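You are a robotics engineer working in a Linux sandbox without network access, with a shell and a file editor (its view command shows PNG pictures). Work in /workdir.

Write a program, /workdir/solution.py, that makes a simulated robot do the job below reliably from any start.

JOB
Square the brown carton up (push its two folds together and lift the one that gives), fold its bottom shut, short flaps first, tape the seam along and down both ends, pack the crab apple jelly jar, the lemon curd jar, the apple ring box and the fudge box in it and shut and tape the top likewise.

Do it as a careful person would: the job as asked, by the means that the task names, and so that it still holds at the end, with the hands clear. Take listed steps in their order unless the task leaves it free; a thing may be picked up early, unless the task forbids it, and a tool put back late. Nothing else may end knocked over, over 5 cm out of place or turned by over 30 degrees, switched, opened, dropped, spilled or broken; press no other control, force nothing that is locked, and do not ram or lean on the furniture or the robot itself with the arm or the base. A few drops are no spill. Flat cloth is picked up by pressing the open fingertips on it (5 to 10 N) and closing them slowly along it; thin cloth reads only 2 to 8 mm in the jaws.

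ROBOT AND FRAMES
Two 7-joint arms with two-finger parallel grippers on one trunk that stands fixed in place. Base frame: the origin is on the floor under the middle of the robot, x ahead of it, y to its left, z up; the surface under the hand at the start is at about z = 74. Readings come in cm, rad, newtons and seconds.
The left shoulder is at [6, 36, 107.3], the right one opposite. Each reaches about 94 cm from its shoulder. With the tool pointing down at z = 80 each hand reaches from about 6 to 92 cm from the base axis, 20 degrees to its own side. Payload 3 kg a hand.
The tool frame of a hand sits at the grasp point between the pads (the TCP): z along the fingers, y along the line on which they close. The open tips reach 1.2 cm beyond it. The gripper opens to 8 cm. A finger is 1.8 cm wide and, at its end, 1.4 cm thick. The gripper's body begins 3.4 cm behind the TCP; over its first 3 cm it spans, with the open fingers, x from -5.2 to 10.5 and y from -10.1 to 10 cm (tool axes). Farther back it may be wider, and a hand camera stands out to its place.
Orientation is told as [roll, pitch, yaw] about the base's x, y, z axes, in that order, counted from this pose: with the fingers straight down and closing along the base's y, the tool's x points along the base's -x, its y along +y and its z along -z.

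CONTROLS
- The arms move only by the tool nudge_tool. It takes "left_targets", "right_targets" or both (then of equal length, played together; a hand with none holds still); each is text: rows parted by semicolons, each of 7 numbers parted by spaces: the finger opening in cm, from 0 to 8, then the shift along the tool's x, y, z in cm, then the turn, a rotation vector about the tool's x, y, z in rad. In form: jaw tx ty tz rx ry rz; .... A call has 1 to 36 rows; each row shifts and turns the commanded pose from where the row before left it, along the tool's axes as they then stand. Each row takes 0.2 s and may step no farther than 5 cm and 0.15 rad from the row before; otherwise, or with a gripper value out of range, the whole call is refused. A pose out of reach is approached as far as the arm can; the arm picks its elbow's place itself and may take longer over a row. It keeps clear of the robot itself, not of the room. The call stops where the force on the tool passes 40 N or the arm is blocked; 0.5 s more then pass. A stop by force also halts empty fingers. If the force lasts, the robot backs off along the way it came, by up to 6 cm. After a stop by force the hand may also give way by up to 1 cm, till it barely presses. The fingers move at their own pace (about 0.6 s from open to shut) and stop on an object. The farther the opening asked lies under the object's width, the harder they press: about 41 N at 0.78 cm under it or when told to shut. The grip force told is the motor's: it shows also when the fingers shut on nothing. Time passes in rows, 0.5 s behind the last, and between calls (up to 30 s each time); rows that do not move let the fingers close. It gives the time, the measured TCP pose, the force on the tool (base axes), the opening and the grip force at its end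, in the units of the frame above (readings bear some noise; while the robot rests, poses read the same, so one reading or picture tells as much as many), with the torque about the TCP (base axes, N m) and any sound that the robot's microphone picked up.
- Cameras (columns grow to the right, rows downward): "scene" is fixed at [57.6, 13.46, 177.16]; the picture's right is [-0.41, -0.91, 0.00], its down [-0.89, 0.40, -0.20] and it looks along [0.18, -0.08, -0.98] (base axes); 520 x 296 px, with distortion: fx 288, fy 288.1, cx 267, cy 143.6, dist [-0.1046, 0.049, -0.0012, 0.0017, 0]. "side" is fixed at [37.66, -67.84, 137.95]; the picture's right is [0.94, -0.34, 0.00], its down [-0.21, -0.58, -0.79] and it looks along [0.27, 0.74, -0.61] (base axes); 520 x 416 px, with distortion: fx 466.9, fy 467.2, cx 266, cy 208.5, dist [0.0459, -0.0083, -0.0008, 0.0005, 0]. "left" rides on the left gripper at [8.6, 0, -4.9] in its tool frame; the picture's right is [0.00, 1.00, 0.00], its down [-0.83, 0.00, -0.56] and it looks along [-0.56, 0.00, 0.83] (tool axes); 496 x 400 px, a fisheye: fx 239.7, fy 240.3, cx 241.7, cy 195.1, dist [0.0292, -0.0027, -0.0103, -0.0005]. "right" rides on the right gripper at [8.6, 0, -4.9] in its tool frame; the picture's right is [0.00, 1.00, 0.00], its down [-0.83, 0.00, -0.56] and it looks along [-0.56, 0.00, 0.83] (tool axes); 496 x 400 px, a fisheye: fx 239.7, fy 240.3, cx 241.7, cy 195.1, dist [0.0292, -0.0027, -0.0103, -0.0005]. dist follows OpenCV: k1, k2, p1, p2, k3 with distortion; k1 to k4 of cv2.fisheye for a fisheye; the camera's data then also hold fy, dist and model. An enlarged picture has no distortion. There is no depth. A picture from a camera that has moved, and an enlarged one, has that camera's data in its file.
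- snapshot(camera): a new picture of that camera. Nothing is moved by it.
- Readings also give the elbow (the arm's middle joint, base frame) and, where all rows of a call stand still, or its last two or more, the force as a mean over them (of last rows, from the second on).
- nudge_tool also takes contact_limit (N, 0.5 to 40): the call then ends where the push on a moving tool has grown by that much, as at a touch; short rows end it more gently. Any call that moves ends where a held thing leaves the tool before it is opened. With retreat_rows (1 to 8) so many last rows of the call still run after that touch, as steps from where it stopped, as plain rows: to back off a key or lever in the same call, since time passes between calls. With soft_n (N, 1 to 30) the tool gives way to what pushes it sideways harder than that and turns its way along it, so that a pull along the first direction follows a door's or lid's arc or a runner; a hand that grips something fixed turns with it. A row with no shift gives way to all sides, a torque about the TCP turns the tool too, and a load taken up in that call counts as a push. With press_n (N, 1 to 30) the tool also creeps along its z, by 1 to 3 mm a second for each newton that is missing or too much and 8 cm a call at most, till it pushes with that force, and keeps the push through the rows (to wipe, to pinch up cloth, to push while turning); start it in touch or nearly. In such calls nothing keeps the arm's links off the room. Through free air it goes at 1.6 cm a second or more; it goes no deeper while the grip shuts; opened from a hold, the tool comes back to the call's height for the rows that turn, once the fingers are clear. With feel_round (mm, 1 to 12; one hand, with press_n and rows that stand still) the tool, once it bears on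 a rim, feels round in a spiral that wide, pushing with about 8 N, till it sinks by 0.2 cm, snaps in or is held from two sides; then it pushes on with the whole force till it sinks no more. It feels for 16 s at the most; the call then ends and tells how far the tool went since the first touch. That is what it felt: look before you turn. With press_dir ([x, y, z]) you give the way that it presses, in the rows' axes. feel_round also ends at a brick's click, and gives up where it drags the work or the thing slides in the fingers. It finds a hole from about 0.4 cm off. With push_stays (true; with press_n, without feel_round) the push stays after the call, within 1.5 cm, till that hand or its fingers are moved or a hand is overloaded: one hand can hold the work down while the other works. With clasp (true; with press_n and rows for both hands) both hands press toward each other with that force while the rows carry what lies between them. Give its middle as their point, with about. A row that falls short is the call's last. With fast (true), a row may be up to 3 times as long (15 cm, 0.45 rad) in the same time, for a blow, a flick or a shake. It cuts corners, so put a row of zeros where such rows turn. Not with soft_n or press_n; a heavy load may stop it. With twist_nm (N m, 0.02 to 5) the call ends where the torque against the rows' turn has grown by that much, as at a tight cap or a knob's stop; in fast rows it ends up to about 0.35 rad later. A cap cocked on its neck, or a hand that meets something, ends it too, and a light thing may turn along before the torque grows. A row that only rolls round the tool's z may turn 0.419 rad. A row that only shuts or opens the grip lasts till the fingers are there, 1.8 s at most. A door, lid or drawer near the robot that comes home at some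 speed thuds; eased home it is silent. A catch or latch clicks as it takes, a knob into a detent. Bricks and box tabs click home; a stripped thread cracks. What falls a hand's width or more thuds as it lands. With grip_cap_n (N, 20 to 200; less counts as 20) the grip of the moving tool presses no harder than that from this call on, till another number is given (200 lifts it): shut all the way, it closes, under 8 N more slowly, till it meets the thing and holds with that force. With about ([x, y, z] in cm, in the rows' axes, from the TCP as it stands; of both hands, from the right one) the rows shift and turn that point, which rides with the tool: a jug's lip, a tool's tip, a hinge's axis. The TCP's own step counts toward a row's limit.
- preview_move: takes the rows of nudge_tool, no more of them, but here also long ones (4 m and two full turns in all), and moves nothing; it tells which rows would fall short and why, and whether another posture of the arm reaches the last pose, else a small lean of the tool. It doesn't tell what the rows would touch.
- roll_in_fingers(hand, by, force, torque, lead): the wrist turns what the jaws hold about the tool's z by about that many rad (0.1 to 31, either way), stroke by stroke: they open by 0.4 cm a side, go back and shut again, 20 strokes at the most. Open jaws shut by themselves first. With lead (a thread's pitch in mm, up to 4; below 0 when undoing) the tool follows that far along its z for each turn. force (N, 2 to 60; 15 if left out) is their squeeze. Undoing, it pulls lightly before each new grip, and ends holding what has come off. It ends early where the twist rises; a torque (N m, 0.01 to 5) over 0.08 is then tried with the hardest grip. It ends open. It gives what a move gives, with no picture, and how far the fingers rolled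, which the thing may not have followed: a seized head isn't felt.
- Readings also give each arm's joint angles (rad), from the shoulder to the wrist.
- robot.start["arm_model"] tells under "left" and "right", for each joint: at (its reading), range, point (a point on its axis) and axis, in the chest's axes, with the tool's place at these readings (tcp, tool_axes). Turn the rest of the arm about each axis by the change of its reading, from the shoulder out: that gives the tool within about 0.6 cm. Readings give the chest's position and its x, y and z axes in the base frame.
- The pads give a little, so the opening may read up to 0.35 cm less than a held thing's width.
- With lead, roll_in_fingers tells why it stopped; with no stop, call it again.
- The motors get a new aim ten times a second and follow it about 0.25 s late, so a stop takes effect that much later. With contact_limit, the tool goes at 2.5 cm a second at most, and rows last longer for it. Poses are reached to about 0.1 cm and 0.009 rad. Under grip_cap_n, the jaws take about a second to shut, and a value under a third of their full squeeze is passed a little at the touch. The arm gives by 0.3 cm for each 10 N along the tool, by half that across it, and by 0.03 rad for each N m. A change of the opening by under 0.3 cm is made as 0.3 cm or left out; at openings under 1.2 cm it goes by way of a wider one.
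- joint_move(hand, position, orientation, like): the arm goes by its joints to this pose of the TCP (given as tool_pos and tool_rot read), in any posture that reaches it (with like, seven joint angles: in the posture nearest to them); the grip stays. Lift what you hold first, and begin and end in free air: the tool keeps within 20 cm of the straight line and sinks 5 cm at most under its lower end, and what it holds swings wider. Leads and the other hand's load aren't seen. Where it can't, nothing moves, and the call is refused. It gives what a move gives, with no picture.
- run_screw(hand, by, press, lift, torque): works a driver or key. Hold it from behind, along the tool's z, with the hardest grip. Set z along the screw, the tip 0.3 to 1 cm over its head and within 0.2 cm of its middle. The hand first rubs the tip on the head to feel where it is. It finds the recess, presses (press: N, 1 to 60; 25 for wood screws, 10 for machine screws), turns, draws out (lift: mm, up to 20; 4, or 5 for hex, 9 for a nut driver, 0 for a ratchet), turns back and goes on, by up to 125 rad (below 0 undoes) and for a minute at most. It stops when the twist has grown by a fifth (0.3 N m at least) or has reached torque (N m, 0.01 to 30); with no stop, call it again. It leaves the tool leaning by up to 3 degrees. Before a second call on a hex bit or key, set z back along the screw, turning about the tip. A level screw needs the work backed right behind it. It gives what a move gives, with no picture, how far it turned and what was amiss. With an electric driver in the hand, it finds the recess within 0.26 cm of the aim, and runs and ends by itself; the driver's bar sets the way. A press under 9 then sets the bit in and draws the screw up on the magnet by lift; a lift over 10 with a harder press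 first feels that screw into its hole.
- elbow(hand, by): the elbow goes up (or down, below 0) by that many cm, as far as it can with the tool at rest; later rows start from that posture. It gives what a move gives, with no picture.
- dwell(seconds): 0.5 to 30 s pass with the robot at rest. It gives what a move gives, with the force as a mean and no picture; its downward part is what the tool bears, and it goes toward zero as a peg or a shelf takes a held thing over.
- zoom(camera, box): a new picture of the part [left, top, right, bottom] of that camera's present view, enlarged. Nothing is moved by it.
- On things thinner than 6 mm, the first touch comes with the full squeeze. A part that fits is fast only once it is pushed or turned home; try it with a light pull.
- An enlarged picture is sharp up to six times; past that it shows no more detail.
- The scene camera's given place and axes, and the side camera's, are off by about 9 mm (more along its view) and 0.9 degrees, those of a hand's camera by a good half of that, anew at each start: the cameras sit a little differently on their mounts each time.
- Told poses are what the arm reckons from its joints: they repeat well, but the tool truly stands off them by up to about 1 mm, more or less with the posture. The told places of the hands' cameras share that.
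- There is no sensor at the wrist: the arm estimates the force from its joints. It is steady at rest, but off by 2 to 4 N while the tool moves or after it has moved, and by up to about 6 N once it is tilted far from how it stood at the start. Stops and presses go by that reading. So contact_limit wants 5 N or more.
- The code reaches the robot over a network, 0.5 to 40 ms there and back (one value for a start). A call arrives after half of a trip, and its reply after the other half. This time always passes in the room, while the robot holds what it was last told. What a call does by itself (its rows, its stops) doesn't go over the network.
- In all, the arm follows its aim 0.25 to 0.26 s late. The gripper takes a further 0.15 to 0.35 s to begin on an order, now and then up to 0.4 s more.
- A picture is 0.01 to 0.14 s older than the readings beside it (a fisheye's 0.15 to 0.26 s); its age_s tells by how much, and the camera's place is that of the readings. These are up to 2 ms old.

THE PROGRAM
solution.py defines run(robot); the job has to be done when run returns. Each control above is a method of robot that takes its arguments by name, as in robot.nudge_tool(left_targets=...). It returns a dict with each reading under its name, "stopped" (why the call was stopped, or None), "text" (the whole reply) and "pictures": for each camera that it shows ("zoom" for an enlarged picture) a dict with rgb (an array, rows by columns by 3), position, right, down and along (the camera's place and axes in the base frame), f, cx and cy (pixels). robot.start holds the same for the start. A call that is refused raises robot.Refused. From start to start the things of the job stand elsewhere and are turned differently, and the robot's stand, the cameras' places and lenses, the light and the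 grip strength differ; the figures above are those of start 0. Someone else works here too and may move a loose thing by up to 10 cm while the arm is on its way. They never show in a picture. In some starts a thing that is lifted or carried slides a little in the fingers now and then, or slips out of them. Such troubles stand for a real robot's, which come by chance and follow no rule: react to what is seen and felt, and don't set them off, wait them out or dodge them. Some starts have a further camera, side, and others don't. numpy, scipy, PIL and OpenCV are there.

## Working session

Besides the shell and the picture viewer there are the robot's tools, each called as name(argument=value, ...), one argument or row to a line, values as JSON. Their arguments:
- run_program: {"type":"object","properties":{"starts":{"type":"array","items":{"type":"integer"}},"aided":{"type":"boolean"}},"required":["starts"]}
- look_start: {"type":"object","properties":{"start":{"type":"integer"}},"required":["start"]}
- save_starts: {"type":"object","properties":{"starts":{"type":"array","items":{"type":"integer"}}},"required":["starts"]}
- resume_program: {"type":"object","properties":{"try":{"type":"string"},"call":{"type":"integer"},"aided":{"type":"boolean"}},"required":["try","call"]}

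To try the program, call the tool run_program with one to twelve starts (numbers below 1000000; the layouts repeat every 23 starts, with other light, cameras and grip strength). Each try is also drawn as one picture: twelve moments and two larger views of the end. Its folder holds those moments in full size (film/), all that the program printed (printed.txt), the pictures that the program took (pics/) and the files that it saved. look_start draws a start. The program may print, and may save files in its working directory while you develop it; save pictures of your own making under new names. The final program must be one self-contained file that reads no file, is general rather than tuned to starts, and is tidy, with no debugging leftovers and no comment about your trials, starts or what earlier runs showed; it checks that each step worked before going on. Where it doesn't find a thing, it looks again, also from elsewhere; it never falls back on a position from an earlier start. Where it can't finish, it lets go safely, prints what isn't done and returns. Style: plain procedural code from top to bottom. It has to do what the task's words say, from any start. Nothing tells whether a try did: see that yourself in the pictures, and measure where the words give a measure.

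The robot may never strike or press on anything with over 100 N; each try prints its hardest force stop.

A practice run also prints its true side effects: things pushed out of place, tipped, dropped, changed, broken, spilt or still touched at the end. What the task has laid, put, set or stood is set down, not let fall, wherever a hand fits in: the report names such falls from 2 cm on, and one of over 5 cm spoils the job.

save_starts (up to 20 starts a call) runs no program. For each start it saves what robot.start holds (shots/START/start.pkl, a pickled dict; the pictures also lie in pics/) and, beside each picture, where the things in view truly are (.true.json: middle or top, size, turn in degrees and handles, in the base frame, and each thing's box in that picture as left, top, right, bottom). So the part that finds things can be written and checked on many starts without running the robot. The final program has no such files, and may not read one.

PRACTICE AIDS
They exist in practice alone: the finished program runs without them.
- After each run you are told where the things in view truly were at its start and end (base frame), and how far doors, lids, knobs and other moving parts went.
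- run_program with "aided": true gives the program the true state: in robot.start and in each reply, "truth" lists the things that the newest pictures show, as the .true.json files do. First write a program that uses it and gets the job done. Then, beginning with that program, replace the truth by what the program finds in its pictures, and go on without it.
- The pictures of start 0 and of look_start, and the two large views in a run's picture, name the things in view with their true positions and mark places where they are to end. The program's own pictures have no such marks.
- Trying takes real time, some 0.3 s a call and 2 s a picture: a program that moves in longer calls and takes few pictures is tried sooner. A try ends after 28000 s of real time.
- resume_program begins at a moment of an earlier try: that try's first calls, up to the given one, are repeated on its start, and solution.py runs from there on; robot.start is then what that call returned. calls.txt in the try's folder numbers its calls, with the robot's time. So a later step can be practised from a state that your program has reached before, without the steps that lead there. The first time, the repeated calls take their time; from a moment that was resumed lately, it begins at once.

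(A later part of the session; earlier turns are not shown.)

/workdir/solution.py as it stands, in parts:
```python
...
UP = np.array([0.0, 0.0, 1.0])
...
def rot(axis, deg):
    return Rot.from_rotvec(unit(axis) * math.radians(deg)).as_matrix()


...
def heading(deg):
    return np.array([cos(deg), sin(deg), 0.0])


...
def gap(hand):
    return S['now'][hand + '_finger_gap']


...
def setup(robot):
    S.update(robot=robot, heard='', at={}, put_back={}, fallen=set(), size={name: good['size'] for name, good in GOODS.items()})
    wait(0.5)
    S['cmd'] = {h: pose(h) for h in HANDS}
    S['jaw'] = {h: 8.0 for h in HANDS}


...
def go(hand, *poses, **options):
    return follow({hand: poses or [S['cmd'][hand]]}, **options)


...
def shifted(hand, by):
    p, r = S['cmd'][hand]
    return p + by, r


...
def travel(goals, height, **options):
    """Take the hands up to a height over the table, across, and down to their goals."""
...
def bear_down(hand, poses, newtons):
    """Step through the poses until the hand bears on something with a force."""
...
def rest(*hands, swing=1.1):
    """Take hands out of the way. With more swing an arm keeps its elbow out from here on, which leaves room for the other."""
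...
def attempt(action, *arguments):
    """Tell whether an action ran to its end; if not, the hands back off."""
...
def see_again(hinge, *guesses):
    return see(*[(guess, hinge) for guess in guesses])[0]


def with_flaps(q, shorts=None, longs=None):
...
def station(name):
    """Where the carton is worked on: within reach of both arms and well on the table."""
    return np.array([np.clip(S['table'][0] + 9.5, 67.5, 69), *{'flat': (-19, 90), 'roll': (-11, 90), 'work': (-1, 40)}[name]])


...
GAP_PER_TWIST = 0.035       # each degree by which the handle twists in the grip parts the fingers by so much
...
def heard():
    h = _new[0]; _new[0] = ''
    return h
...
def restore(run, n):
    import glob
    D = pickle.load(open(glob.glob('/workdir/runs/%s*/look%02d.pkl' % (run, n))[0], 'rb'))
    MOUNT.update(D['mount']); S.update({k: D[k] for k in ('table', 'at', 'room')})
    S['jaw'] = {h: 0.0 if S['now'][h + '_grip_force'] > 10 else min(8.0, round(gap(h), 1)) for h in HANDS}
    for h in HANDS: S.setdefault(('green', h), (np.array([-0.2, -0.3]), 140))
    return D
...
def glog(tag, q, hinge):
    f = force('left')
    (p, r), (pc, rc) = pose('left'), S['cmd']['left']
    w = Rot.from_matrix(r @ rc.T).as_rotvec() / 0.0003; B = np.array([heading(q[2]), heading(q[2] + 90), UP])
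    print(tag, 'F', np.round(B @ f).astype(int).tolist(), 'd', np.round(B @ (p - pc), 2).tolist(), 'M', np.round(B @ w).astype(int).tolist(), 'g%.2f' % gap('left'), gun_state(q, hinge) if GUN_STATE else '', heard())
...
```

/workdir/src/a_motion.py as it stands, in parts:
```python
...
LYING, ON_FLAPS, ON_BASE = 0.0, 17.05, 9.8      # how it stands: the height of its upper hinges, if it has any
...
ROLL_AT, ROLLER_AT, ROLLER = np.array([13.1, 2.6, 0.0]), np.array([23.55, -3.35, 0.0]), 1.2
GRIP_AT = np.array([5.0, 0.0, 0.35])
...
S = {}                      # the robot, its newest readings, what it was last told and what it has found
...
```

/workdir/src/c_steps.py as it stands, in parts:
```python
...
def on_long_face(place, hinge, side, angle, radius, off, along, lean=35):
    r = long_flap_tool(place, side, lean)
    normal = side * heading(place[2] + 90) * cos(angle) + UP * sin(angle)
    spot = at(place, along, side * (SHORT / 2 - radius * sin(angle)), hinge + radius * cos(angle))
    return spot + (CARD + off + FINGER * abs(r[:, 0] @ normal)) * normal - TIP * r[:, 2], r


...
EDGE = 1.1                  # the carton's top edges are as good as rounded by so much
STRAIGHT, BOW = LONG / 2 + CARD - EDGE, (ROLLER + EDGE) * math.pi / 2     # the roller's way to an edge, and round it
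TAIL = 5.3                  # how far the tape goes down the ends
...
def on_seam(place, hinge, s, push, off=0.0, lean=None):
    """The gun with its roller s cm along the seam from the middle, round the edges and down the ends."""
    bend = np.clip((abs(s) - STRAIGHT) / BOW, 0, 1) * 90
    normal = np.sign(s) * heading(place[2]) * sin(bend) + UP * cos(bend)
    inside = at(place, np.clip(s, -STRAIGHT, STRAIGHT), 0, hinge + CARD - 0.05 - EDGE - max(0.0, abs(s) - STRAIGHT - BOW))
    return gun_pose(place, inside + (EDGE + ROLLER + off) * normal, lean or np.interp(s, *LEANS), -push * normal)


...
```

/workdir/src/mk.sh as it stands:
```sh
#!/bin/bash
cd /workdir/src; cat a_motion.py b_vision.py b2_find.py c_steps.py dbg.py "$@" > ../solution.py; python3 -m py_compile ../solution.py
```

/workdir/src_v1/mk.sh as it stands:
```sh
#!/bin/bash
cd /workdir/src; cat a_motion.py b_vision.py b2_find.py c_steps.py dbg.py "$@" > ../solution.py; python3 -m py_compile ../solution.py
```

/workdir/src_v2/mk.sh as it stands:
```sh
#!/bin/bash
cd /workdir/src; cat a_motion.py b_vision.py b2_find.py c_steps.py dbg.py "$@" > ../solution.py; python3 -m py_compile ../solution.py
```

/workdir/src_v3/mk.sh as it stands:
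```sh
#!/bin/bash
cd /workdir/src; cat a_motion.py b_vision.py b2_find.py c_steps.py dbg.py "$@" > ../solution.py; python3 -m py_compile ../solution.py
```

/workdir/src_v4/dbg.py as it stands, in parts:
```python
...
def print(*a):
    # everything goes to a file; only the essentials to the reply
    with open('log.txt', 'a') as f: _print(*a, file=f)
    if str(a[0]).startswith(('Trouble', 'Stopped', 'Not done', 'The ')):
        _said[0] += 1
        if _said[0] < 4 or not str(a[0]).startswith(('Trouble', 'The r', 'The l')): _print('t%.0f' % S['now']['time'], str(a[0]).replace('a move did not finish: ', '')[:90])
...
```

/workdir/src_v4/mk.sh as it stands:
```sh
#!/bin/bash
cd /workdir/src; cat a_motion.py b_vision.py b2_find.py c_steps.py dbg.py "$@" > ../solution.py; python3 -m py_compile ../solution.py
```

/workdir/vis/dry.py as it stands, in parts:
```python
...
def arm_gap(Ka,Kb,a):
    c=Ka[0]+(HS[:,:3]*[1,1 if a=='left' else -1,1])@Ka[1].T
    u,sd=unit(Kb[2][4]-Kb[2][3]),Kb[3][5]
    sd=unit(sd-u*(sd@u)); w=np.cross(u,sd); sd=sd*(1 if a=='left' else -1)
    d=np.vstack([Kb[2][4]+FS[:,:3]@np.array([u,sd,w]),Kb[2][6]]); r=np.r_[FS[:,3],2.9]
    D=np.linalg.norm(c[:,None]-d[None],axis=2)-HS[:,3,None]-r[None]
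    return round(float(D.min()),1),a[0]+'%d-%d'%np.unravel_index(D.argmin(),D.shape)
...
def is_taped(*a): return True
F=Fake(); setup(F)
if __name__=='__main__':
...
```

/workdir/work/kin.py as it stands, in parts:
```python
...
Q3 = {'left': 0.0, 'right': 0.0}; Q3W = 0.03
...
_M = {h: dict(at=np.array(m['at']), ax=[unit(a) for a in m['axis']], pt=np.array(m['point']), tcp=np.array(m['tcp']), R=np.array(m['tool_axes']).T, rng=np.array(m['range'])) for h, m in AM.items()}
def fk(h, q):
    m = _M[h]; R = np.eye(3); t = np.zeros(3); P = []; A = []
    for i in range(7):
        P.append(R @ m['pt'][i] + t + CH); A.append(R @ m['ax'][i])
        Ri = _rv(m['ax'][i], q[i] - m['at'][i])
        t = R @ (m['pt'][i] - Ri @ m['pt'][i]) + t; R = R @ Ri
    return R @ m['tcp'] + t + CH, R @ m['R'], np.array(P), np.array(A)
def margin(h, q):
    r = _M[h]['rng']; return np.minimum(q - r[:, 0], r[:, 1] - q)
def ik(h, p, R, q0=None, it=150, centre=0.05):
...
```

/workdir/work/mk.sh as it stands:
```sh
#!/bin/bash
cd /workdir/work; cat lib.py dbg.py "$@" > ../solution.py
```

```bash
cd /workdir
cd vis; cat > t32.py <<'E'
exec(open('/workdir/vis/dry.py').read().split("if __name__")[0])
print(_M['left']['rng'].round(2).tolist())
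E
python3 t32.py; cd ..; grep -n "lay_strip" runs/080_start140/joints.txt | head -14 | cut -c1-260; grep -n "lay_strip" runs/080_start146/joints.txt | sed -n 25,38p | cut -c1-260; grep -E "^look.*upright" runs/080_start140/log.txt | head -5;  grep -E "^look.*upright" runs/080_start146/log.txt | tail -7 | cut -c1-100
```

```text
[[-2.86, 2.86], [-1.73, 1.73], [-2.86, 2.86], [0.1, 3.04], [-2.86, 2.86], [-0.58, 3.12], [-3.65, 2.08]]
146:t384 travel<lay_strip<tape l [-0.01, 0.5, 0.3, 1.32, 1.07, 0.94, -0.87] p[80.2, 8.6, 122.2] F[1, 0, -3] g2.20/20 r [-0.48, 1.22, 1.25, 1.32, -0.46, 1.34, -1.61] p[70.0, -7.4, 94.9] F[-1, 0, -3] g7.99/0
147:t386 bear_down<lay_strip<tape l [-0.01, 0.5, 0.3, 1.32, 1.07, 0.94, -0.87] p[80.2, 8.6, 122.2] F[1, 0, -3] g2.20/20 r [-0.47, 1.24, 1.22, 1.32, -0.47, 1.31, -1.62] p[70.0, -7.4, 92.9] F[0, 1, 4] g7.97/0
148:t386 bear_down<lay_strip<tape l [-0.01, 0.5, 0.3, 1.32, 1.07, 0.94, -0.87] p[80.2, 8.6, 122.3] F[1, 0, -3] g2.20/20 r [-0.47, 1.24, 1.22, 1.32, -0.46, 1.32, -1.63] p[70.0, -7.4, 92.9] F[-2, 0, 8] g7.99/0
149:t392 lay_strip<tape<seal l [1.82, 0.44, -0.96, 1.96, 2.74, 0.14, -2.69] p[49.4, -13.9, 103.0] F[2, 0, -3] g2.20/20 r [-0.46, 1.24, 1.22, 1.32, -0.46, 1.32, -1.63] p[70.0, -7.4, 92.9] F[-2, 0, 8] g7.99/0
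150:t394 lay_strip<tape<seal l [1.81, 0.44, -0.99, 1.98, 2.55, 0.2, -2.5] p[51.8, -12.2, 103.5] F[-1, -1, -3] g2.25/19 r [-0.46, 1.24, 1.22, 1.32, -0.46, 1.31, -1.62] p[70.0, -7.3, 92.9] F[0, 0, 7] g7.99/0
151:t395 roll<lay_strip<tape l [1.81, 0.42, -0.98, 1.97, 2.52, 0.17, -2.49] p[51.8, -12.2, 104.6] F[-1, -1, -3] g2.25/20 r [-0.46, 1.24, 1.22, 1.32, -0.46, 1.31, -1.62] p[70.0, -7.3, 92.9] F[0, 0, 7] g7.99/0
152:t403 roll<lay_strip<tape l [1.06, 0.43, -0.78, 1.83, 1.76, 1.02, -1.24] p[68.8, 0.2, 108.9] F[0, 0, 3] g2.23/20 r [-0.46, 1.24, 1.22, 1.32, -0.46, 1.31, -1.63] p[70.0, -7.3, 92.9] F[0, 0, 7] g7.98/0
153:t410 roll<lay_strip<tape l [1.11, 0.48, -0.88, 1.75, 1.7, 0.89, -1.45] p[72.8, 3.1, 111.2] F[1, 0, 4] g2.21/20 r [-0.46, 1.24, 1.22, 1.32, -0.46, 1.31, -1.63] p[70.0, -7.3, 92.9] F[0, 1, 6] g7.97/0
154:t418 roll<lay_strip<tape l [1.02, 0.56, -0.87, 1.66, 1.7, 0.91, -1.52] p[76.5, 5.8, 110.6] F[1, -1, -1] g2.25/20 r [-0.47, 1.25, 1.24, 1.32, -0.48, 1.32, -1.62] p[70.0, -7.3, 92.9] F[-1, 0, 9] g7.97/0
155:t420 roll<lay_strip<tape l [0.88, 0.63, -0.83, 1.56, 1.71, 1.05, -1.39] p[79.0, 7.5, 110.2] F[2, 1, -2] g2.27/20 r [-0.47, 1.25, 1.24, 1.32, -0.48, 1.32, -1.62] p[70.0, -7.3, 92.9] F[0, 0, 8] g7.97/0
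156:t424 roll<lay_strip<tape l [0.36, 1.07, -0.59, 0.97, 1.87, 1.45, -0.83] p[87.1, 13.4, 102.4] F[4, 3, -3] g2.48/20 r [-0.47, 1.25, 1.24, 1.32, -0.48, 1.32, -1.62] p[70.0, -7.3, 92.9] F[-1, 0, 8] g7.97/0
157:t425 roll<lay_strip<tape l [0.38, 1.11, -0.62, 0.97, 1.91, 1.46, -0.86] p[87.1, 13.3, 100.1] F[4, 3, -3] g2.48/20 r [-0.47, 1.25, 1.24, 1.32, -0.48, 1.32, -1.62] p[70.0, -7.3, 92.9] F[-1, 1, 8] g7.97/0
158:t427 lay_strip<tape<seal l [0.59, 0.88, -0.7, 1.3, 1.82, 1.31, -1.15] p[83.6, 11.0, 103.1] F[4, 2, -2] g2.44/20 r [-0.47, 1.25, 1.24, 1.32, -0.48, 1.32, -1.62] p[70.0, -7.3, 92.9] F[-1, 1, 8] g7.97/0
159:t430 lay_strip<tape<seal l [0.43, 0.86, -0.74, 0.86, 1.71, 1.41, -0.74] p[86.0, 12.7, 123.1] F[2, 0, -4] g2.35/20 r [-0.47, 1.25, 1.24, 1.32, -0.48, 1.32, -1.62] p[70.0, -7.3, 92.9] F[0, 1, 8] g7.97/0
192:t524 roll<lay_strip<tape l [0.33, 1.08, -0.54, 0.94, 1.82, 1.44, -0.83] p[87.2, 13.5, 102.2] F[4, 0, -3] g2.42/22 r [-0.43, 1.12, 1.09, 1.36, -0.3, 1.25, -1.68] p[69.7, -7.1, 92.9] F[0, -1, 16] g7.97/0
193:t525 roll<lay_strip<tape l [0.34, 1.11, -0.58, 0.93, 1.87, 1.45, -0.84] p[87.2, 13.6, 100.2] F[4, 1, -3] g2.45/22 r [-0.43, 1.12, 1.09, 1.36, -0.3, 1.25, -1.68] p[69.7, -7.1, 92.9] F[0, -1, 16] g7.97/0
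194:t528 lay_strip<tape<seal l [0.56, 0.87, -0.65, 1.28, 1.78, 1.3, -1.15] p[83.8, 11.1, 103.1] F[1, 1, -3] g2.42/22 r [-0.43, 1.12, 1.09, 1.36, -0.3, 1.25, -1.68] p[69.7, -7.1, 92.9] F[0, -1, 16] g7.97/0
195:t530 lay_strip<tape<seal l [0.4, 0.86, -0.68, 0.83, 1.67, 1.4, -0.73] p[86.1, 12.8, 123.1] F[0, 0, -4] g2.29/22 r [-0.43, 1.12, 1.09, 1.36, -0.3, 1.25, -1.68] p[69.7, -7.1, 92.9] F[0, -1, 16] g7.97/0
196:t532 lay_strip<tape<seal l [0.4, 0.86, -0.68, 0.83, 1.67, 1.4, -0.73] p[86.1, 12.8, 123.1] F[0, 0, -4] g2.29/22 r [-0.44, 1.06, 1.13, 1.34, -0.27, 1.32, -1.66] p[69.6, -7.2, 97.9] F[3, -1, 0] g7.97/0
475:t1219 travel<lay_strip<tape l [-0.1, 0.52, 0.42, 1.47, 1.12, 0.79, -1.02] p[80.3, 9.4, 114.7] F[0, 0, -5] g2.20/22 r [-0.39, 1.34, 1.18, 1.21, -0.52, 1.34, -1.7] p[70.8, -7.1, 87.5] F[1, 0, 3] g8.00/0
476:t1220 bear_down<lay_strip<tape l [-0.1, 0.52, 0.42, 1.47, 1.12, 0.79, -1.02] p[80.3, 9.4, 114.8] F[1, 0, -6] g2.20/22 r [-0.38, 1.36, 1.16, 1.2, -0.52, 1.32, -1.72] p[70.9, -7.2, 85.5] F[0, -1, 10] g7.94/0
477:t1221 bear_down<lay_strip<tape l [-0.1, 0.52, 0.42, 1.47, 1.12, 0.79, -1.02] p[80.3, 9.4, 114.8] F[0, 0, -6] g2.20/22 r [-0.38, 1.36, 1.16, 1.2, -0.52, 1.32, -1.72] p[70.9, -7.2, 85.5] F[0, -2, 14] g7.94/0
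478:t1225 lay_strip<tape<seal l [1.81, 0.68, -0.96, 1.93, 2.85, 0.26, -2.59] p[50.8, -14.7, 95.6] F[0, 0, -4] g2.20/22 r [-0.38, 1.36, 1.16, 1.2, -0.52, 1.32, -1.72] p[70.9, -7.2, 85.5] F[0, -1, 14] g7.94/0
479:t1228 lay_strip<tape<seal l [1.81, 0.71, -1.02, 1.95, 2.71, 0.32, -2.43] p[53.2, -12.9, 96.1] F[-3, -3, -5] g2.26/22 r [-0.38, 1.36, 1.16, 1.2, -0.52, 1.32, -1.72] p[70.9, -7.2, 85.5] F[1, -2, 14] g7.94/0
480:t1229 roll<lay_strip<tape l [1.82, 0.69, -1.02, 1.95, 2.68, 0.3, -2.42] p[53.1, -12.8, 97.2] F[-1, -3, -6] g2.26/22 r [-0.38, 1.36, 1.16, 1.2, -0.52, 1.32, -1.72] p[70.9, -7.2, 85.5] F[1, -1, 14] g7.94/0
481:t1236 roll<lay_strip<tape l [1.05, 0.55, -0.76, 1.86, 1.93, 1.02, -1.36] p[69.2, 0.4, 101.5] F[0, -2, 0] g2.23/22 r [-0.38, 1.36, 1.16, 1.2, -0.52, 1.32, -1.72] p[70.9, -7.2, 85.5] F[1, -2, 14] g7.94/0
482:t1244 roll<lay_strip<tape l [1.08, 0.58, -0.85, 1.79, 1.88, 0.87, -1.58] p[73.2, 3.6, 103.8] F[1, 0, 2] g2.23/22 r [-0.38, 1.36, 1.16, 1.2, -0.52, 1.32, -1.72] p[70.9, -7.2, 85.5] F[2, -1, 13] g7.94/0
483:t1252 roll<lay_strip<tape l [1.01, 0.66, -0.85, 1.7, 1.88, 0.88, -1.65] p[76.8, 6.6, 103.1] F[1, 1, -4] g2.26/22 r [-0.38, 1.36, 1.16, 1.2, -0.52, 1.32, -1.72] p[70.9, -7.2, 85.5] F[1, -2, 14] g7.94/0
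look 11 t202 upright [67.4, -10.9, 90.4, -1.1, -0.4, -0.1, 0.4, -0.0] err [0.1, 0.1, 0.4, 0.0, -0.4, -0.2, 0.4, -0.0] [0.63, -0.11] 
look 12 t231 upright [67.8, -1.0, 40.2, -2.2, -0.2, 0.4, 0.4, 0.3] err [0.0, 0.0, 0.5, -0.6, -0.2, 0.3, 0.4, 0.1] [0.63, 0.23] 
look 13 t272 upright [67.7, -1.1, 36.0, -2.9, 67.1, -2.0, 69.4, -1.2] err [0.1, 0.0, -0.0, -0.4, -0.6, -0.5, -1.0, 0.3] [0.66, 0.67] 
look 14 t326 upright [67.7, -1.0, 36.1, -2.3, 88.0, 52.0, 86.4, 52.4] err [0.1, 0.0, 0.0, 0.2, -0.7, -1.0, -2.3, -0.4] [0.67, 0.67] 
look 17 t465 upright [67.6, -0.9, 36.0, -2.4, 89.1, 88.4, 89.7, 87.1] err [0.1, 0.0, -0.1, 0.0, -0.8, -1.8, -0.2, -3.2] [0.6, 0.58] 
look 63 t1163 upright [68.3, -0.8, 39.1, 2.0, 88.5, 39.0, 89.3, 40.1] err [-0.0, -0.2, -0.2, -0.2, 0
look 66 t1299 upright [68.3, -0.7, 38.9, 2.2, 89.5, 87.5, 90.2, 89.1] err [-0.0, -0.1, -0.0, -0.5, -
look 69 t1410 upright [68.3, -0.8, 39.0, 2.2, 89.1, 88.1, 90.3, 88.7] err [-0.0, -0.1, 0.0, -0.4, -0
look 72 t1521 upright [68.3, -0.8, 38.9, 2.3, 88.8, 88.0, 90.3, 88.6] err [0.0, -0.1, 0.0, -0.4, -0.
look 75 t1597 upright [68.3, -0.7, 39.3, 2.2, 89.8, 88.6, 90.0, 89.0] err [-0.1, -0.1, -0.0, -0.3, 0
look 78 t1707 upright [68.4, -0.7, 39.3, 2.3, 89.8, 88.2, 90.0, 88.8] err [-0.0, -0.1, -0.0, -0.2, 0
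look 81 t1818 upright [68.4, -0.7, 39.2, 2.3, 89.6, 88.3, 90.1, 89.0] err [-0.0, -0.1, -0.0, 0.0, -0
```

```bash
cd /workdir; awk 'NR>=150 && NR<=185' runs/080_start140/calls.txt | cut -c1-110; cat src/t12.py src/t11.py
```

```text
150 344.2 s nudge_tool
151 345.2 s dwell
152 345.2 s snapshot
153 346.9 s nudge_tool
154 349.8 s nudge_tool
155 351.4 s nudge_tool
156 354.3 s nudge_tool
157 357.0 s nudge_tool
158 358.3 s nudge_tool
159 359.5 s nudge_tool
160 360.7 s nudge_tool
161 368.5 s nudge_tool
162 369.8 s nudge_tool
163 370.6 s nudge_tool
164 371.3 s nudge_tool
165 372.0 s nudge_tool
166 372.8 s nudge_tool
167 373.5 s nudge_tool
168 376.6 s nudge_tool
169 379.1 s nudge_tool
170 380.5 s nudge_tool
171 384.4 s nudge_tool
172 385.6 s nudge_tool
173 386.3 s nudge_tool
174 391.5 s nudge_tool
175 393.8 s nudge_tool
176 395.0 s nudge_tool
177 402.7 s nudge_tool
178 410.5 s nudge_tool
179 418.2 s nudge_tool
180 419.5 s nudge_tool
181 423.7 s nudge_tool
182 425.2 s nudge_tool
183 427.4 s nudge_tool
184 430.4 s nudge_tool
185 431.6 s nudge_tool


def run(robot):
    setup(robot)
    q = survey()
    names = sorted(GOODS, key=lambda name: S['at'][name][0])
    try: clear_table(q)
    except Failed as e: print('Stopped', e)
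    travel({h: view_pose(np.array([60, 45 * SIDE[h], 110.0]), [70, 70 * SIDE[h], 74]) for h in HANDS}, 30); look()


def run(robot):
    setup(robot); restore('067_start116', 36)
    S['roller'] = np.array([18.57, -3.35, -0.35]); S['gun gap'] = 2.2
    q = np.array([67.7, -1.0, 38.5, 2.5, 90, 90, 90, 90]); hinge = ON_BASE
    def steady(off):
        return on_long_face(q, hinge, -1, 90, 1.8, off, -2.0, lean=38)
    def roll(first, last):
        way = np.linspace(first, last, round((last - first) * 2.5) + 1)[1:]
        go('left', *[on_seam(q, hinge, s, np.interp(s, *PUSHES)) for s in way], turn=0.05)
    end = STRAIGHT + BOW - EDGE + TAIL
    travel({'right': steady(4)}, hinge + 8, jaw=8)
    for off in (0.4, 0.2, 0, -0.2, -0.4, -0.6):
        go('right', steady(off), step=0.8); log('steady %.1f' % off)
    go('left', *[on_seam(q, hinge, s, 0, off, LEANS[1][0]) for s, off in ((-9, 5), (-12, 3), (-end, 2))], step=3, turn=0.1)
    go('left', on_seam(q, hinge, -end, 11), step=0.4)
    glog('near wall', q, hinge)
    for s in np.arange(-end + 0.25, -14.5, 0.25):
        go('left', on_seam(q, hinge, s, 11)); print('depth %.2f' % (5.0 - end - s), heard())
    roll(s, 12.0)
    glog('corner', q, hinge); log('')
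    roll(12.0, 15)
    glog('far', q, hinge); log('')
    for s in np.arange(15.25, end + 0.8, 0.25):
        go('left', on_seam(q, hinge, s, 16)); print('depth %.2f' % (5.0 - end + s), heard())
    go('left', on_seam(q, hinge, s, 6, lean=40), turn=0.04)
    glog('cut', q, hinge)
```

```bash
cd /workdir/vis; cat > t32.py <<'E'
exec(open('/workdir/vis/dry.py').read().split("if __name__")[0])
S['roller']=ROLLER_AT-GRIP_AT
end = STRAIGHT + BOW - EDGE + TAIL
Q3W=0.03
q0=np.array([1.06,0.5,-0.78,1.83,1.8,1.02,-1.3]); qr=np.array([-0.42,1.3,1.2,1.26,-0.5,1.32,-1.67]); Q3['right']=1.2;Q3['left']=-0.9
def run(place,hinge,poses):
    q=q0; out=None; worst=0
    for p,r in poses:
        q,e=ik('left',p,r,q,it=40); worst=max(worst,e)
    return q,worst
for X,Y,yaw in ((68,-1,36),(68,-1,40),(68,-1,30),(68,3,30),(68,3,36),(68,5,40),(68,-1,48),(68,4,48),(68,8,30)):
  for hinge in (ON_FLAPS,ON_BASE):
    place=[X,Y,yaw]
    R=fk('right',ik('right',*on_long_face(place,hinge,-1,90,1.8,-0.4,-2.0,lean=38),qr,it=60)[0])
    s=''
    for L in (-16,-30,-42):
        q,e=run(place,hinge,[on_seam(place,hinge,-end*t,8,2*(1-t),lean=20+(L-20)*t) for t in np.linspace(0.3,1,8)])
        m=margin('left',q); K=fk('left',q)
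        s+=' N%d e%.1f m%.2f/%d a%.0f |'%(L,e,m.min(),m.argmin()+1,min(arm_gap(K,R,'left')[0],arm_gap(R,K,'right')[0]))
    for L in (58,68,76):
        q,e=run(place,hinge,[on_seam(place,hinge,end*t,8,0,lean=20+(L-20)*t) for t in np.linspace(0.3,1,8)])
        m=margin('left',q); K=fk('left',q)
        s+=' F%d e%.1f m%.2f/%d r%.1f |'%(L,e,m.min(),m.argmin()+1,np.linalg.norm(K[2][4]-K[2][0]))
    print(place,int(hinge),s)
E
python3 t32.py
```

```text
[68, -1, 36] 17  N-16 e0.0 m0.48/5 a9 | N-30 e0.0 m0.36/5 a10 | N-42 e0.0 m0.28/5 a11 | F58 e0.0 m0.59/2 r70.9 | F68 e1.4 m0.38/2 r71.9 | F76 e3.4 m0.12/2 r71.9 |
[68, -1, 36] 9  N-16 e0.0 m0.28/5 a8 | N-30 e0.0 m0.17/5 a10 | N-42 e0.0 m0.11/5 a12 | F58 e0.0 m0.44/2 r71.4 | F68 e2.4 m0.15/2 r71.7 | F76 e4.8 m0.14/2 r71.8 |
[68, -1, 40] 17  N-16 e0.0 m0.51/5 a7 | N-30 e0.0 m0.43/5 a9 | N-42 e0.0 m0.37/2 a10 | F58 e0.0 m0.73/2 r68.9 | F68 e0.0 m0.53/2 r71.0 | F76 e0.5 m0.32/2 r71.9 |
[68, -1, 40] 9  N-16 e0.0 m0.30/5 a8 | N-30 e0.0 m0.24/5 a10 | N-42 e0.0 m0.19/2 a11 | F58 e0.0 m0.60/2 r69.5 | F68 e0.0 m0.34/2 r71.7 | F76 e2.0 m0.21/2 r71.9 |
[68, -1, 30] 17  N-16 e0.0 m0.47/5 a9 | N-30 e0.0 m0.30/5 a10 | N-42 e0.0 m0.16/5 a13 | F58 e2.3 m0.40/4 r71.9 | F68 e5.6 m0.14/4 r71.5 | F76 e8.5 m0.12/2 r71.8 |
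[68, -1, 30] 9  N-16 e0.0 m0.30/5 a9 | N-30 e0.0 m0.10/5 a10 | N-42 e0.2 m0.00/5 a13 | F58 e3.0 m0.15/2 r71.9 | F68 e7.4 m0.12/2 r71.6 | F76 e10.0 m0.12/2 r71.8 |
[68, 3, 30] 17  N-16 e0.0 m0.42/5 a9 | N-30 e0.0 m0.28/5 a11 | N-42 e0.0 m0.12/5 a13 | F58 e2.4 m0.48/2 r71.8 | F68 e5.0 m0.23/4 r71.8 | F76 e8.5 m0.15/2 r71.8 |
[68, 3, 30] 9  N-16 e0.0 m0.30/5 a9 | N-30 e0.0 m0.08/5 a10 | N-42 e1.4 m0.00/5 a13 | F58 e3.1 m0.38/2 r71.8 | F68 e7.1 m0.11/2 r71.9 | F76 e9.9 m0.06/2 r71.8 |
[68, 3, 36] 17  N-16 e0.0 m0.46/5 a9 | N-30 e0.0 m0.31/5 a10 | N-42 e0.0 m0.21/5 a12 | F58 e0.0 m0.59/2 r70.8 | F68 e1.4 m0.39/2 r71.9 | F76 e4.1 m0.16/2 r71.7 |
[68, 3, 36] 9  N-16 e0.0 m0.26/5 a9 | N-30 e0.0 m0.12/5 a10 | N-42 e0.1 m0.04/5 a12 | F58 e0.0 m0.45/2 r71.3 | F68 e2.3 m0.18/2 r71.8 | F76 e4.8 m0.11/2 r71.6 |
[68, 5, 40] 17  N-16 e0.0 m0.46/5 a8 | N-30 e0.0 m0.34/5 a9 | N-42 e0.0 m0.26/5 a10 | F58 e0.0 m0.73/2 r68.9 | F68 e0.0 m0.52/2 r71.1 | F76 e0.9 m0.20/4 r71.7 |
[68, 5, 40] 9  N-16 e0.0 m0.26/5 a8 | N-30 e0.0 m0.15/5 a10 | N-42 e0.0 m0.10/5 a11 | F58 e0.0 m0.61/2 r69.5 | F68 e0.0 m0.31/2 r71.8 | F76 e2.1 m0.16/2 r71.9 |
[68, -1, 48] 17  N-16 e0.0 m0.65/5 a5 | N-30 e0.0 m0.60/2 a5 | N-42 e0.0 m0.47/6 a7 | F58 e0.0 m0.91/2 r64.8 | F68 e0.0 m0.79/2 r66.6 | F76 e0.0 m0.69/2 r68.0 |
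[68, -1, 48] 9  N-16 e0.0 m0.41/5 a5 | N-30 e0.0 m0.39/2 a7 | N-42 e0.0 m0.28/2 a9 | F58 e0.0 m0.79/2 r65.4 | F68 e0.0 m0.66/2 r67.6 | F76 e0.0 m0.53/2 r69.2 |
[68, 4, 48] 17  N-16 e0.0 m0.54/5 a5 | N-30 e0.0 m0.54/5 a5 | N-42 e0.0 m0.40/2 a6 | F58 e0.0 m0.91/2 r64.7 | F68 e0.0 m0.78/2 r66.7 | F76 e0.0 m0.67/2 r68.2 |
[68, 4, 48] 9  N-16 e0.0 m0.33/5 a5 | N-30 e0.0 m0.34/5 a6 | N-42 e0.0 m0.21/2 a8 | F58 e0.0 m0.79/2 r65.4 | F68 e0.0 m0.65/2 r67.7 | F76 e0.0 m0.51/2 r69.4 |
[68, 8, 30] 17  N-16 e0.0 m0.35/5 a9 | N-30 e2.4 m0.03/5 a11 | N-42 e0.1 m0.08/5 a13 | F58 e2.5 m0.48/2 r71.8 | F68 e5.4 m0.18/4 r71.6 | F76 e9.2 m0.13/2 r71.7 |
[68, 8, 30] 9  N-16 e0.0 m0.31/5 a9 | N-30 e0.0 m0.06/5 a11 | N-42 e3.5 m0.00/5 a13 | F58 e3.3 m0.38/2 r71.8 | F68 e7.6 m0.13/2 r71.7 | F76 e9.8 m0.04/2 r71.8 |
```

```bash
cd /workdir; awk '$2>320 && $2<346' runs/080_start140/calls.txt; cd vis; for Y in 40 44 47; do echo "== yaw $Y"; sed "s/^F=Fake(); setup(F)/F=Fake(); setup(F); _st0=station; station=lambda n: _st0(n)+[0,0,($Y-40)*(n=='work')]/" dry.py > /tmp/dry$Y.py; timeout 500 python3 /tmp/dry$Y.py 68.5 > /tmp/dry$Y.txt 2>&1 & done; wait; for Y in 40 44 47; do echo "== $Y"; grep -v "^round" /tmp/dry$Y.txt | cut -c1-120; done
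```

```text
140 320.1 s dwell
141 322.1 s nudge_tool
142 325.2 s nudge_tool
143 326.3 s dwell
144 326.3 s snapshot
145 326.4 s snapshot
146 331.8 s nudge_tool
147 334.5 s joint_move
148 336.4 s nudge_tool
149 338.8 s joint_move
150 344.2 s nudge_tool
151 345.2 s dwell
152 345.2 s snapshot
== yaw 40
== yaw 44
== yaw 47
== 40
 fold_shorts err 0.0 reach 67.7 (0.39, 'l7') (4.8, 'r3-1') (-0.03, 'body', 'body0')
 fold_longs err 0.0 reach 68.4 (0.68, 'r2') (5.6, 'l2-4') (1.37, 'dark', 'dark')
 fold_long err 0.0 reach 70.3 (0.67, 'r2') (3.8, 'l2-4') (1.32, 'f2', 'dark')
 splay err 0.0 reach 69.0 (0.52, 'l2') (4.5, 'r4-1') (1.3, 'bump', 'bump')
 fold_shorts err 0.0 reach 67.6 (0.38, 'l7') (4.9, 'r3-1') (-0.09, 'body', 'body0')
 fold_longs err 0.0 reach 67.7 (0.59, 'r2') (5.6, 'l2-4') (1.37, 'dark', 'dark')
 fold_long err 0.0 reach 69.7 (0.57, 'r2') (3.8, 'l2-4') (1.36, 'dark', 'dark')
 lay_strip err 0.0 reach 69.0 (0.17, 'l5') (4.6, 'l2-1') (9.7, 'f1', 'body')
 roll err 0.0 reach 69.5 (0.17, 'l5') (4.3, 'l2-1') (6.81, 'f1', 'bump')
776.6000000000292
== 44
 fold_shorts err 0.0 reach 66.5 (0.47, 'l7') (5.7, 'r3-1') (-0.03, 'body', 'body0')
 fold_longs err 0.0 reach 69.5 (0.64, 'r2') (5.6, 'l2-4') (1.37, 'dark', 'dark')
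 fold_long err 0.0 reach 71.1 (0.63, 'r2') (3.5, 'l2-1') (1.32, 'f2', 'dark')
 lay_strip err 0.0 reach 69.3 (0.07, 'l6') (3.4, 'l2-0') (9.7, 'f1', 'body')
 roll err 0.0 reach 66.9 (0.08, 'l6') (4.1, 'l2-0') (6.8, 'f1', 'bump')
 splay err 0.0 reach 68.4 (0.54, 'l2') (5.3, 'r4-1') (1.3, 'bump', 'bump')
 fold_shorts err 0.0 reach 66.3 (0.48, 'l7') (5.8, 'r3-1') (-0.1, 'body', 'body0')
 fold_longs err 0.0 reach 68.8 (0.55, 'r2') (5.6, 'l2-4') (1.37, 'dark', 'dark')
 fold_long err 0.0 reach 70.7 (0.54, 'r2') (3.5, 'l2-1') (1.36, 'dark', 'dark')
 lay_strip err 0.0 reach 68.7 (0.22, 'l5') (3.3, 'l2-0') (9.7, 'f1', 'body')
 roll err 0.0 reach 67.5 (0.23, 'l5') (4.1, 'l2-1') (6.8, 'f1', 'bump')
778.6000000000296
== 47
 fold_shorts err 0.0 reach 65.6 (0.54, 'l7') (6.3, 'r3-1') (-0.03, 'body', 'body0')
 fold_longs err 0.0 reach 70.4 (0.61, 'r2') (5.6, 'l2-4') (1.37, 'dark', 'dark')
 fold_long err 0.0 reach 71.9 (0.36, 'r4') (3.1, 'l2-1') (1.32, 'f2', 'dark')
 lay_strip err 0.0 reach 70.2 (0.09, 'l6') (2.2, 'l2-2') (9.7, 'f1', 'body')
 roll err 0.0 reach 65.4 (0.1, 'l6') (3.0, 'l2-0') (6.8, 'f1', 'bump')
 splay err 0.0 reach 69.1 (0.55, 'r2') (5.9, 'r4-1') (1.3, 'bump', 'bump')
 fold_shorts err 0.0 reach 65.3 (0.55, 'l7') (6.6, 'r3-1') (-0.09, 'body', 'body0')
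 fold_longs err 0.0 reach 69.6 (0.52, 'r2') (5.6, 'l2-4') (1.37, 'dark', 'dark')
 fold_long err 0.0 reach 71.6 (0.51, 'r2') (3.1, 'l2-1') (1.37, 'dark', 'dark')
 lay_strip err 0.0 reach 69.7 (0.27, 'l5') (2.3, 'l2-0') (9.69, 'f1', 'body')
 roll err 0.0 reach 66.1 (0.27, 'l5') (3.2, 'l2-0') (6.8, 'f1', 'bump')
778.6000000000296
```

```bash
cd /workdir/src; cat > t14.py <<'E'


def strip_test(q, hinge, near_lean, far_lean, near_push, far_push):
    global LEANS, PUSHES
    LEANS = ((-13.4, -9.75, 2.5, 8.3, 10.6, 12.0, 13.6), (near_lean, 38, 38, -20, -20, 22, far_lean))
    PUSHES = ((-11, -9.75, 2.5, 6.0, 9.6, 10.4, 12.6, 13.6), (near_push, 11, 11, 9, 9, 4, 4, far_push))
    S['roller'] = np.array([S['roller'][0], -3.35, -0.35])
    def roll(first, last):
        way = np.linspace(first, last, round((last - first) * 2.5) + 1)[1:]
        heard()
        go('left', *[on_seam(q, hinge, s, np.interp(s, *PUSHES)) for s in way], turn=0.05)
        h = heard()
        return '%.1f:%s g%.2f' % (last, ''.join(w.strip()[0] for w in h.replace(',', ' ').split()) or '-', gap('left'))
    end = STRAIGHT + BOW - EDGE + TAIL
    print('TEST', near_lean, far_lean, near_push, far_push)
    go('left', *[on_seam(q, hinge, s, 0, off, lean) for s, off, lean in ((-9, 5, -16), (-12, 3, near_lean), (-end, 2, near_lean))], step=3, turn=0.1)
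    go('left', on_seam(q, hinge, -end, near_push), step=0.4)
    glog('near wall', q, hinge)
    S_ = [-end, -16.4, -15.2, -14.0, -12.8, -11.6, -10.4, -8, 9.6, 10.8, 12.0]
    print(*[roll(a, b) for a, b in zip(S_, S_[1:])])
    glog('corner', q, hinge)
    twist = np.clip((gap('left') - S['gun gap']) / GAP_PER_TWIST, 0, 5)
    S['roller'] = rot(UP, -twist) @ S['roller']
    S_ = [12.0, 13.2, 14.0, 15.2, 16.4, end]
    print(*[roll(a, b) for a, b in zip(S_, S_[1:])])
    glog('far %.1f' % twist, q, hinge)
    go('left', on_seam(q, hinge, end, 6, lean=40), turn=0.04)
    glog('cut', q, hinge)
    go('left', shifted('left', 3 * heading(q[2])), shifted('left', 3 * heading(q[2]) + 20 * UP), step=2)


def run(robot):
    global lay_strip
    setup(robot); D = restore('080_start140', 14)
    q, hinge = D['found'], ON_FLAPS
    S['carton'] = q
    goal = station('work') + [0, 0, 5]
    attempt(drag, q, goal, hinge + 0.45, 9)
    q = see_again(hinge, [*goal, *q[3:]], q)
    def lay_strip(q, hinge):
        def steady(off):
            return on_long_face(q, hinge, -1, 90, 1.8, off, -2.0, lean=38)
        travel({'right': steady(2)}, hinge + 8, jaw=8)
        bear_down('right', [steady(off) for off in np.arange(-0.4, -1.5, -0.2)], 9)
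        for c in ((-38, 70, 11, 16), (-30, 64, 11, 16), (-38, 70, 8, 10), (-44, 76, 14, 20)):
            strip_test(q, hinge, *c)
        go('right', steady(5), step=2)
    attempt(tape, q, hinge)
    attempt(return_gun, hinge)
    rest('left')
    q = see_again(hinge, with_flaps(S['carton'], 90, 90), S['carton'])
E
./mk.sh t14.py; grep -c . ../solution.py
```

```text
1428
```

resume_program(
  try="080_start140",
  call=145,
  aided=true,
)

```text
start 140: the program ran to its end; ended at 648 s after 133 calls; force stops 0; side effects: none; picture: runs/081_start140/film.png
truly, at the start (base frame, cm): brown carton middle [68.2, 1.3, 74.2], turned -89.0 degrees; crab apple jelly jar middle [66.5, 19.1, 77.1], turned 17.0 degrees; brown carton inside top [64.0, 1.2, 81.8], turned -89.0 degrees; lemon curd jar middle [60.1, -30.5, 77.1], turned 2.0 degrees; apple ring box middle [80.1, 22.2, 77.0], turned 148.0 degrees; fudge box middle [68.5, -36.3, 76.0], turned -151.0 degrees; brown carton left bottom flap middle [59.9, 4.2, 74.8], turned to 0.0 degrees (shut 90.0, open 0.0); brown carton back bottom flap middle [59.8, -13.9, 75.1], turned to 0.0 degrees (shut 90.0, open 0.0); brown carton front bottom flap middle [59.6, 1.1, 74.2], turned to 0.0 degrees (shut 90.0, open 0.0); brown carton left wall middle [68.1, 4.3, 74.8], turned to 2.0 degrees (shut 90.0, open 0.0); brown carton back wall middle [68.4, -13.7, 75.1], turned to 178.0 degrees (shut 90.0, open 0.0); red tape gun middle [72.2, 37.7, 76.9], turned -1.0 degrees; brown carton left top flap middle [76.4, 4.4, 74.8], turned to 0.0 degrees (shut 90.0, open 0.0); brown carton back top flap middle [77.0, -13.6, 75.1], turned to 0.0 degrees (shut 90.0, open 0.0); brown carton front top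 flap middle [76.8, 1.4, 74.2], turned to 0.0 degrees (shut 90.0, open 0.0)
truly, at the end (base frame, cm): brown carton middle [62.1, 4.9, 86.4], turned -135.0 degrees; crab apple jelly jar middle [67.2, 53.0, 77.1], turned 52.0 degrees; brown carton inside top [67.5, -0.5, 90.6], turned -135.0 degrees; lemon curd jar middle [60.9, -50.1, 77.1], turned -14.0 degrees; apple ring box middle [79.0, 53.9, 77.0], turned 180.0 degrees; fudge box middle [73.8, -50.0, 76.0], turned 180.0 degrees; brown carton right bottom flap middle [62.5, -5.7, 90.8], turned to 89.7 degrees (shut 90.0, open 0.0); brown carton left bottom flap middle [72.1, 4.2, 90.8], turned to 89.7 degrees (shut 90.0, open 0.0); brown carton back bottom flap middle [69.8, -3.7, 91.2], turned to 90.0 degrees (shut 90.0, open 0.0); brown carton right wall middle [59.7, -8.3, 86.4], turned to 87.4 degrees (shut 90.0, open 0.0); brown carton front bottom flap middle [64.8, 2.2, 91.2], turned to 89.5 degrees (shut 90.0, open 0.0); brown carton left wall middle [74.9, 6.7, 86.4], turned to 87.4 degrees (shut 90.0, open 0.0); brown carton back wall middle [72.5, -6.5, 86.4], turned to 92.6 degrees (shut 90.0, open 0.0); brown carton right top flap middle [59.7, -8.3, 78.2], turned to 0.0 degrees (shut 90.0, open 0.0); brown carton left top flap middle [74.9, 6.7, 78.2], turned to 0.0 degrees (shut 90.0, open 0.0); brown carton back top flap middle [72.4, -6.4, 77.8], turned to 1.2 degrees (shut 90.0, open 0.0)
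truly, parts that move: brown carton left bottom flap turns from 90 (shut) to 0 (open) degrees: 0 at the start, 0 to 113.3 on the way, 89.7 at the end; brown carton back bottom flap turns from 90 (shut) to 0 (open) degrees: 0 at the start, -1.5 to 90.3 on the way, 90 at the end; brown carton front bottom flap turns from 90 (shut) to 0 (open) degrees: 0 at the start, -2.2 to 90.3 on the way, 89.5 at the end; brown carton left wall turns from 90 (shut) to 0 (open) degrees: 2 at the start, 2 to 135 on the way, 87.4 at the end; brown carton back wall turns from 90 (shut) to 0 (open) degrees: 178 at the start, 45 to 178 on the way, 92.6 at the end; brown carton left top flap turns from 90 (shut) to 0 (open) degrees: 0 at the start, 0 to 0 on the way, 0 at the end; brown carton back top flap turns from 90 (shut) to 0 (open) degrees: 0 at the start, -1.2 to 1.7 on the way, 1.2 at the end; brown carton front top flap turns from 90 (shut) to 0 (open) degrees: 0 at the start, 0 to 4.5 on the way, 1 at the end
```

```bash
cd /workdir; cut -c1-250 runs/081_start140/log.txt; grep -E "strip_test" runs/081_start140/joints.txt | awk 'NR%1==0' | sed -n '1,3p;18,22p;64,66p;80,84p' | cut -c1-130
```

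```text
pressing t335 l F[2, -1, 3] d[0.08, -0.05, 0.15] g6.96 r F[-1, 1, 8] d[-0.01, -0.07, 0.19] g6.92 
look 1 t342 upright [67.5, -1.0, 44.7, -2.4, 87.8, 52.4, 87.2, 51.8] err [0.0, 0.0, 0.1, -0.2, -1.0, -0.6, -1.6, -1.0] [0.69, 0.69] 
look 2 t360 gun [62.7, 36.2, 0.2] err [-0.1, 0.1, 1.2]  
holder t374 l F[0, 0, -2] d[-0.07, -0.17, -0.06] g2.20 r F[0, -2, 8] d[0.1, -0.05, 0.32] g4.40 
touch [18.55787552 -3.35       -0.35      ] t387 l F[2, 1, 4] d[-0.03, 0.04, 0.38] g2.20 r F[0, -1, 7] d[0.08, -0.03, 0.27] g4.40  rip
tack t390 l F[1, -1, 3] d[-0.09, -0.01, 0.26] g2.20 r F[-1, -1, 7] d[0.08, -0.02, 0.27] g4.40  rip, rip
let go t395 l F[2, 3, -4] d[-0.01, -0.01, 0.06] g2.20 r F[-1, 1, 0] d[0.01, -0.0, -0.03] g4.49  snap
TEST -38 70 11 16
near wall F [-3, 1, -1] d [-0.35, 0.1, 0.12] M [0, 69, -20] g2.23  
-16.4:- g2.24 -15.2:- g2.24 -14.0:- g2.24 -12.8:r g2.25 -11.6:r g2.27 -10.4:- g2.30 -8.0:- g2.30 9.6:rrrrrrr g2.25 10.8:- g2.27 12.0:- g2.25
corner F [2, 0, -3] d [0.09, 0.05, -0.13] M [0, -30, 2] g2.25  
13.2:- g2.37 14.0:r g2.41 15.2:- g2.41 16.4:r g2.41 17.6:- g2.41
far 1.4 F [6, -1, -2] d [0.18, 0.05, -0.13] M [-5, -49, 7] g2.41  
cut F [4, 0, -3] d [0.07, -0.01, -0.08] M [-18, 0, -3] g2.39  
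TEST -30 64 11 16
near wall F [-3, 0, -1] d [-0.24, 0.11, 0.13] M [4, 77, -19] g2.25   snap
-16.4:- g2.28 -15.2:- g2.28 -14.0:- g2.30 -12.8:- g2.30 -11.6:- g2.30 -10.4:r g2.32 -8.0:- g2.37 9.6:rrrsrr g2.30 10.8:- g2.28 12.0:- g2.25
corner F [3, -1, -4] d [0.1, 0.03, -0.22] M [-17, 4, -9] g2.25  
13.2:- g2.34 14.0:r g2.38 15.2:- g2.39 16.4:- g2.39 17.6:- g2.39
far 1.4 F [5, 0, -3] d [0.2, 0.06, -0.29] M [-9, -12, 13] g2.39  
cut F [2, -1, -4] d [0.06, 0.06, -0.3] M [6, 1, 6] g2.37  
TEST -38 70 8 10
near wall F [-4, 1, -2] d [-0.25, 0.12, -0.05] M [0, 55, -4] g2.23   snap
-16.4:- g2.24 -15.2:- g2.24 -14.0:- g2.24 -12.8:r g2.25 -11.6:- g2.27 -10.4:r g2.31 -8.0:- g2.34 9.6:rrrrr g2.31 10.8:- g2.30 12.0:- g2.27
corner F [1, -1, -4] d [0.12, 0.02, -0.3] M [-2, -8, -2] g2.27  
13.2:- g2.34 14.0:- g2.35 15.2:- g2.35 16.4:- g2.35 17.6:- g2.35
far 2.0 F [4, -1, -3] d [0.18, -0.04, -0.34] M [-3, -15, -5] g2.35  
cut F [3, -2, -3] d [0.23, -0.03, -0.33] M [-14, 9, -5] g2.38  
TEST -44 76 14 20
near wall F [-2, -1, -3] d [-0.28, 0.0, -0.2] M [-5, 63, -12] g2.27   snap
-16.4:- g2.31 -15.2:- g2.31 -14.0:r g2.32 -12.8:r g2.32 -11.6:- g2.32 -10.4:r g2.35 -8.0:- g2.39 9.6:rrrrsrr g2.27 10.8:- g2.27 12.0:- g2.24
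corner F [1, 0, -2] d [0.13, 0.0, -0.59] M [3, -16, 5] g2.24  
13.2:- g2.30 14.0:r g2.32 15.2:r g2.32 16.4:- g2.32 17.6:- g2.32
far 1.1 F [7, 0, -3] d [0.24, 0.0, -0.67] M [4, -18, 19] g2.32  
cut F [3, -1, -2] d [0.17, -0.02, -0.62] M [-6, 25, 7] g2.34  
  stopped t624 stopped in row 5 (left hand): the force on the tool changed by as much as was asked; the commanded pose now lies on the row's line, as far along as the tool got
look 3 t635 gun [62.1, 36.1, 1.4] err [-0.1, 0.1, 0.4]   snap
look 4 t648 upright [67.4, -0.7, 44.7, -2.5, 89.0, 88.1, 89.9, 86.8] err [0.1, 0.1, 0.1, -0.2, -0.7, -1.4, 0.2, -3.2] [0.62, 0.57] 
t405 strip_test<lay_strip<tape l [1.74, 0.77, -0.65, 1.96, 1.05, -0.52, -0.92] p[47.2, -20.5, 98.8] F[1, 2, -1] g2.20/20 r [-0.34,
t407 strip_test<lay_strip<tape l [1.7, 0.72, -0.65, 2.03, 0.89, -0.52, -0.81] p[49.0, -18.7, 99.3] F[-3, 0, -1] g2.23/20 r [-0.34,
t408 roll<strip_test<lay_strip l [1.72, 0.7, -0.68, 2.03, 0.91, -0.5, -0.84] p[49.1, -18.6, 100.5] F[-1, -1, -2] g2.24/19 r [-0.34
t446 roll<strip_test<lay_strip l [-0.64, 1.5, 1.32, 1.22, 0.12, 0.72, -0.43] p[86.7, 18.5, 96.6] F[5, 3, -2] g2.41/20 r [-0.34, 1.
t449 strip_test<lay_strip<tape l [-0.72, 1.22, 1.3, 1.62, -0.03, 0.34, -0.53] p[81.8, 13.6, 102.8] F[3, 2, -2] g2.39/20 r [-0.34, 
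t452 strip_test<lay_strip<tape l [-0.67, 0.97, 1.35, 1.32, 0.03, 0.66, -0.33] p[83.9, 15.8, 122.8] F[2, 1, -3] g2.34/20 r [-0.34, 
t458 strip_test<lay_strip<tape l [1.75, 0.68, -0.74, 2.09, 0.72, -0.46, -0.55] p[48.6, -19.1, 100.3] F[1, 1, -2] g2.20/20 r [-0.34
t460 strip_test<lay_strip<tape l [1.66, 0.62, -0.69, 2.12, 0.61, -0.48, -0.52] p[50.5, -17.2, 101.0] F[-2, -2, -1] g2.25/20 r [-0.
t567 roll<strip_test<lay_strip l [1.9, 0.87, -0.87, 2.02, 0.95, -0.44, -0.78] p[48.5, -19.3, 99.6] F[-1, -1, -3] g2.31/20 r [-0.34
t568 roll<strip_test<lay_strip l [1.92, 0.86, -0.9, 2.02, 0.96, -0.41, -0.8] p[48.6, -19.3, 100.9] F[-1, -1, -3] g2.32/20 r [-0.34
t570 roll<strip_test<lay_strip l [1.72, 0.56, -0.75, 2.1, 0.75, -0.42, -0.7] p[50.8, -17.0, 105.0] F[0, 0, -2] g2.32/20 r [-0.34, 
t612 strip_test<lay_strip<tape l [-0.66, 0.93, 1.29, 1.34, 0.13, 0.65, -0.38] p[83.9, 15.8, 122.0] F[1, 1, -3] g2.31/20 r [-0.34, 
```

```bash
cd /workdir/vis; cat t31.py; grep -n "def is_taped" -A32 ../src/b2_find.py; python3 t31.py 080_start146:66 080_start146:69 081_start140:4
```

```text
from v import *
ims=[];labs=[]
for a in sys.argv[1:]:
    run,n=a.split(':'); D=load(run,int(n)); q,h=D['found'],D['hinge']
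    for v in D['views']:
        ims.append(crop(v,upright_carton(q,h),k=2)); labs.append(a)
sheet(ims,4,h=300,labels=labs)
277:def is_taped(views, q, hinge):
278-    """Whether, along the seam and down each end, both halves of the tape's track differ from the card beside it."""
279-    def contrast(view, a, z, run):
280-        points = np.array([[at(q, a, b + db, hinge + z) + d * run for db in (-0.3, 0, 0.3) for d in (-0.5, 0, 0.5)] for b in (-1.1, -3.9, 1.1, 3.9)])
281-        level = np.log(sample(view['rgb'], project(view, points)).mean(axis=1) + 20)
282-        return np.linalg.norm(level[::2] - level[1::2], axis=1).min()
283-
284-    seam = [max(contrast(view, a, CARD, heading(q[2])) for view in views) for a in range(-9, 10)]
285-    ends = [np.median([contrast(view, side * (LONG / 2 + CARD), -z, UP) for z in (2.0, 2.6, 3.2)]) for side, view in zip((1, -1), views)]
286-    print('tape', np.round(min(seam), 2), np.round(ends, 2))  # DEV
287-    return min(seam) > 0.2 and min(ends) > 0.09
```

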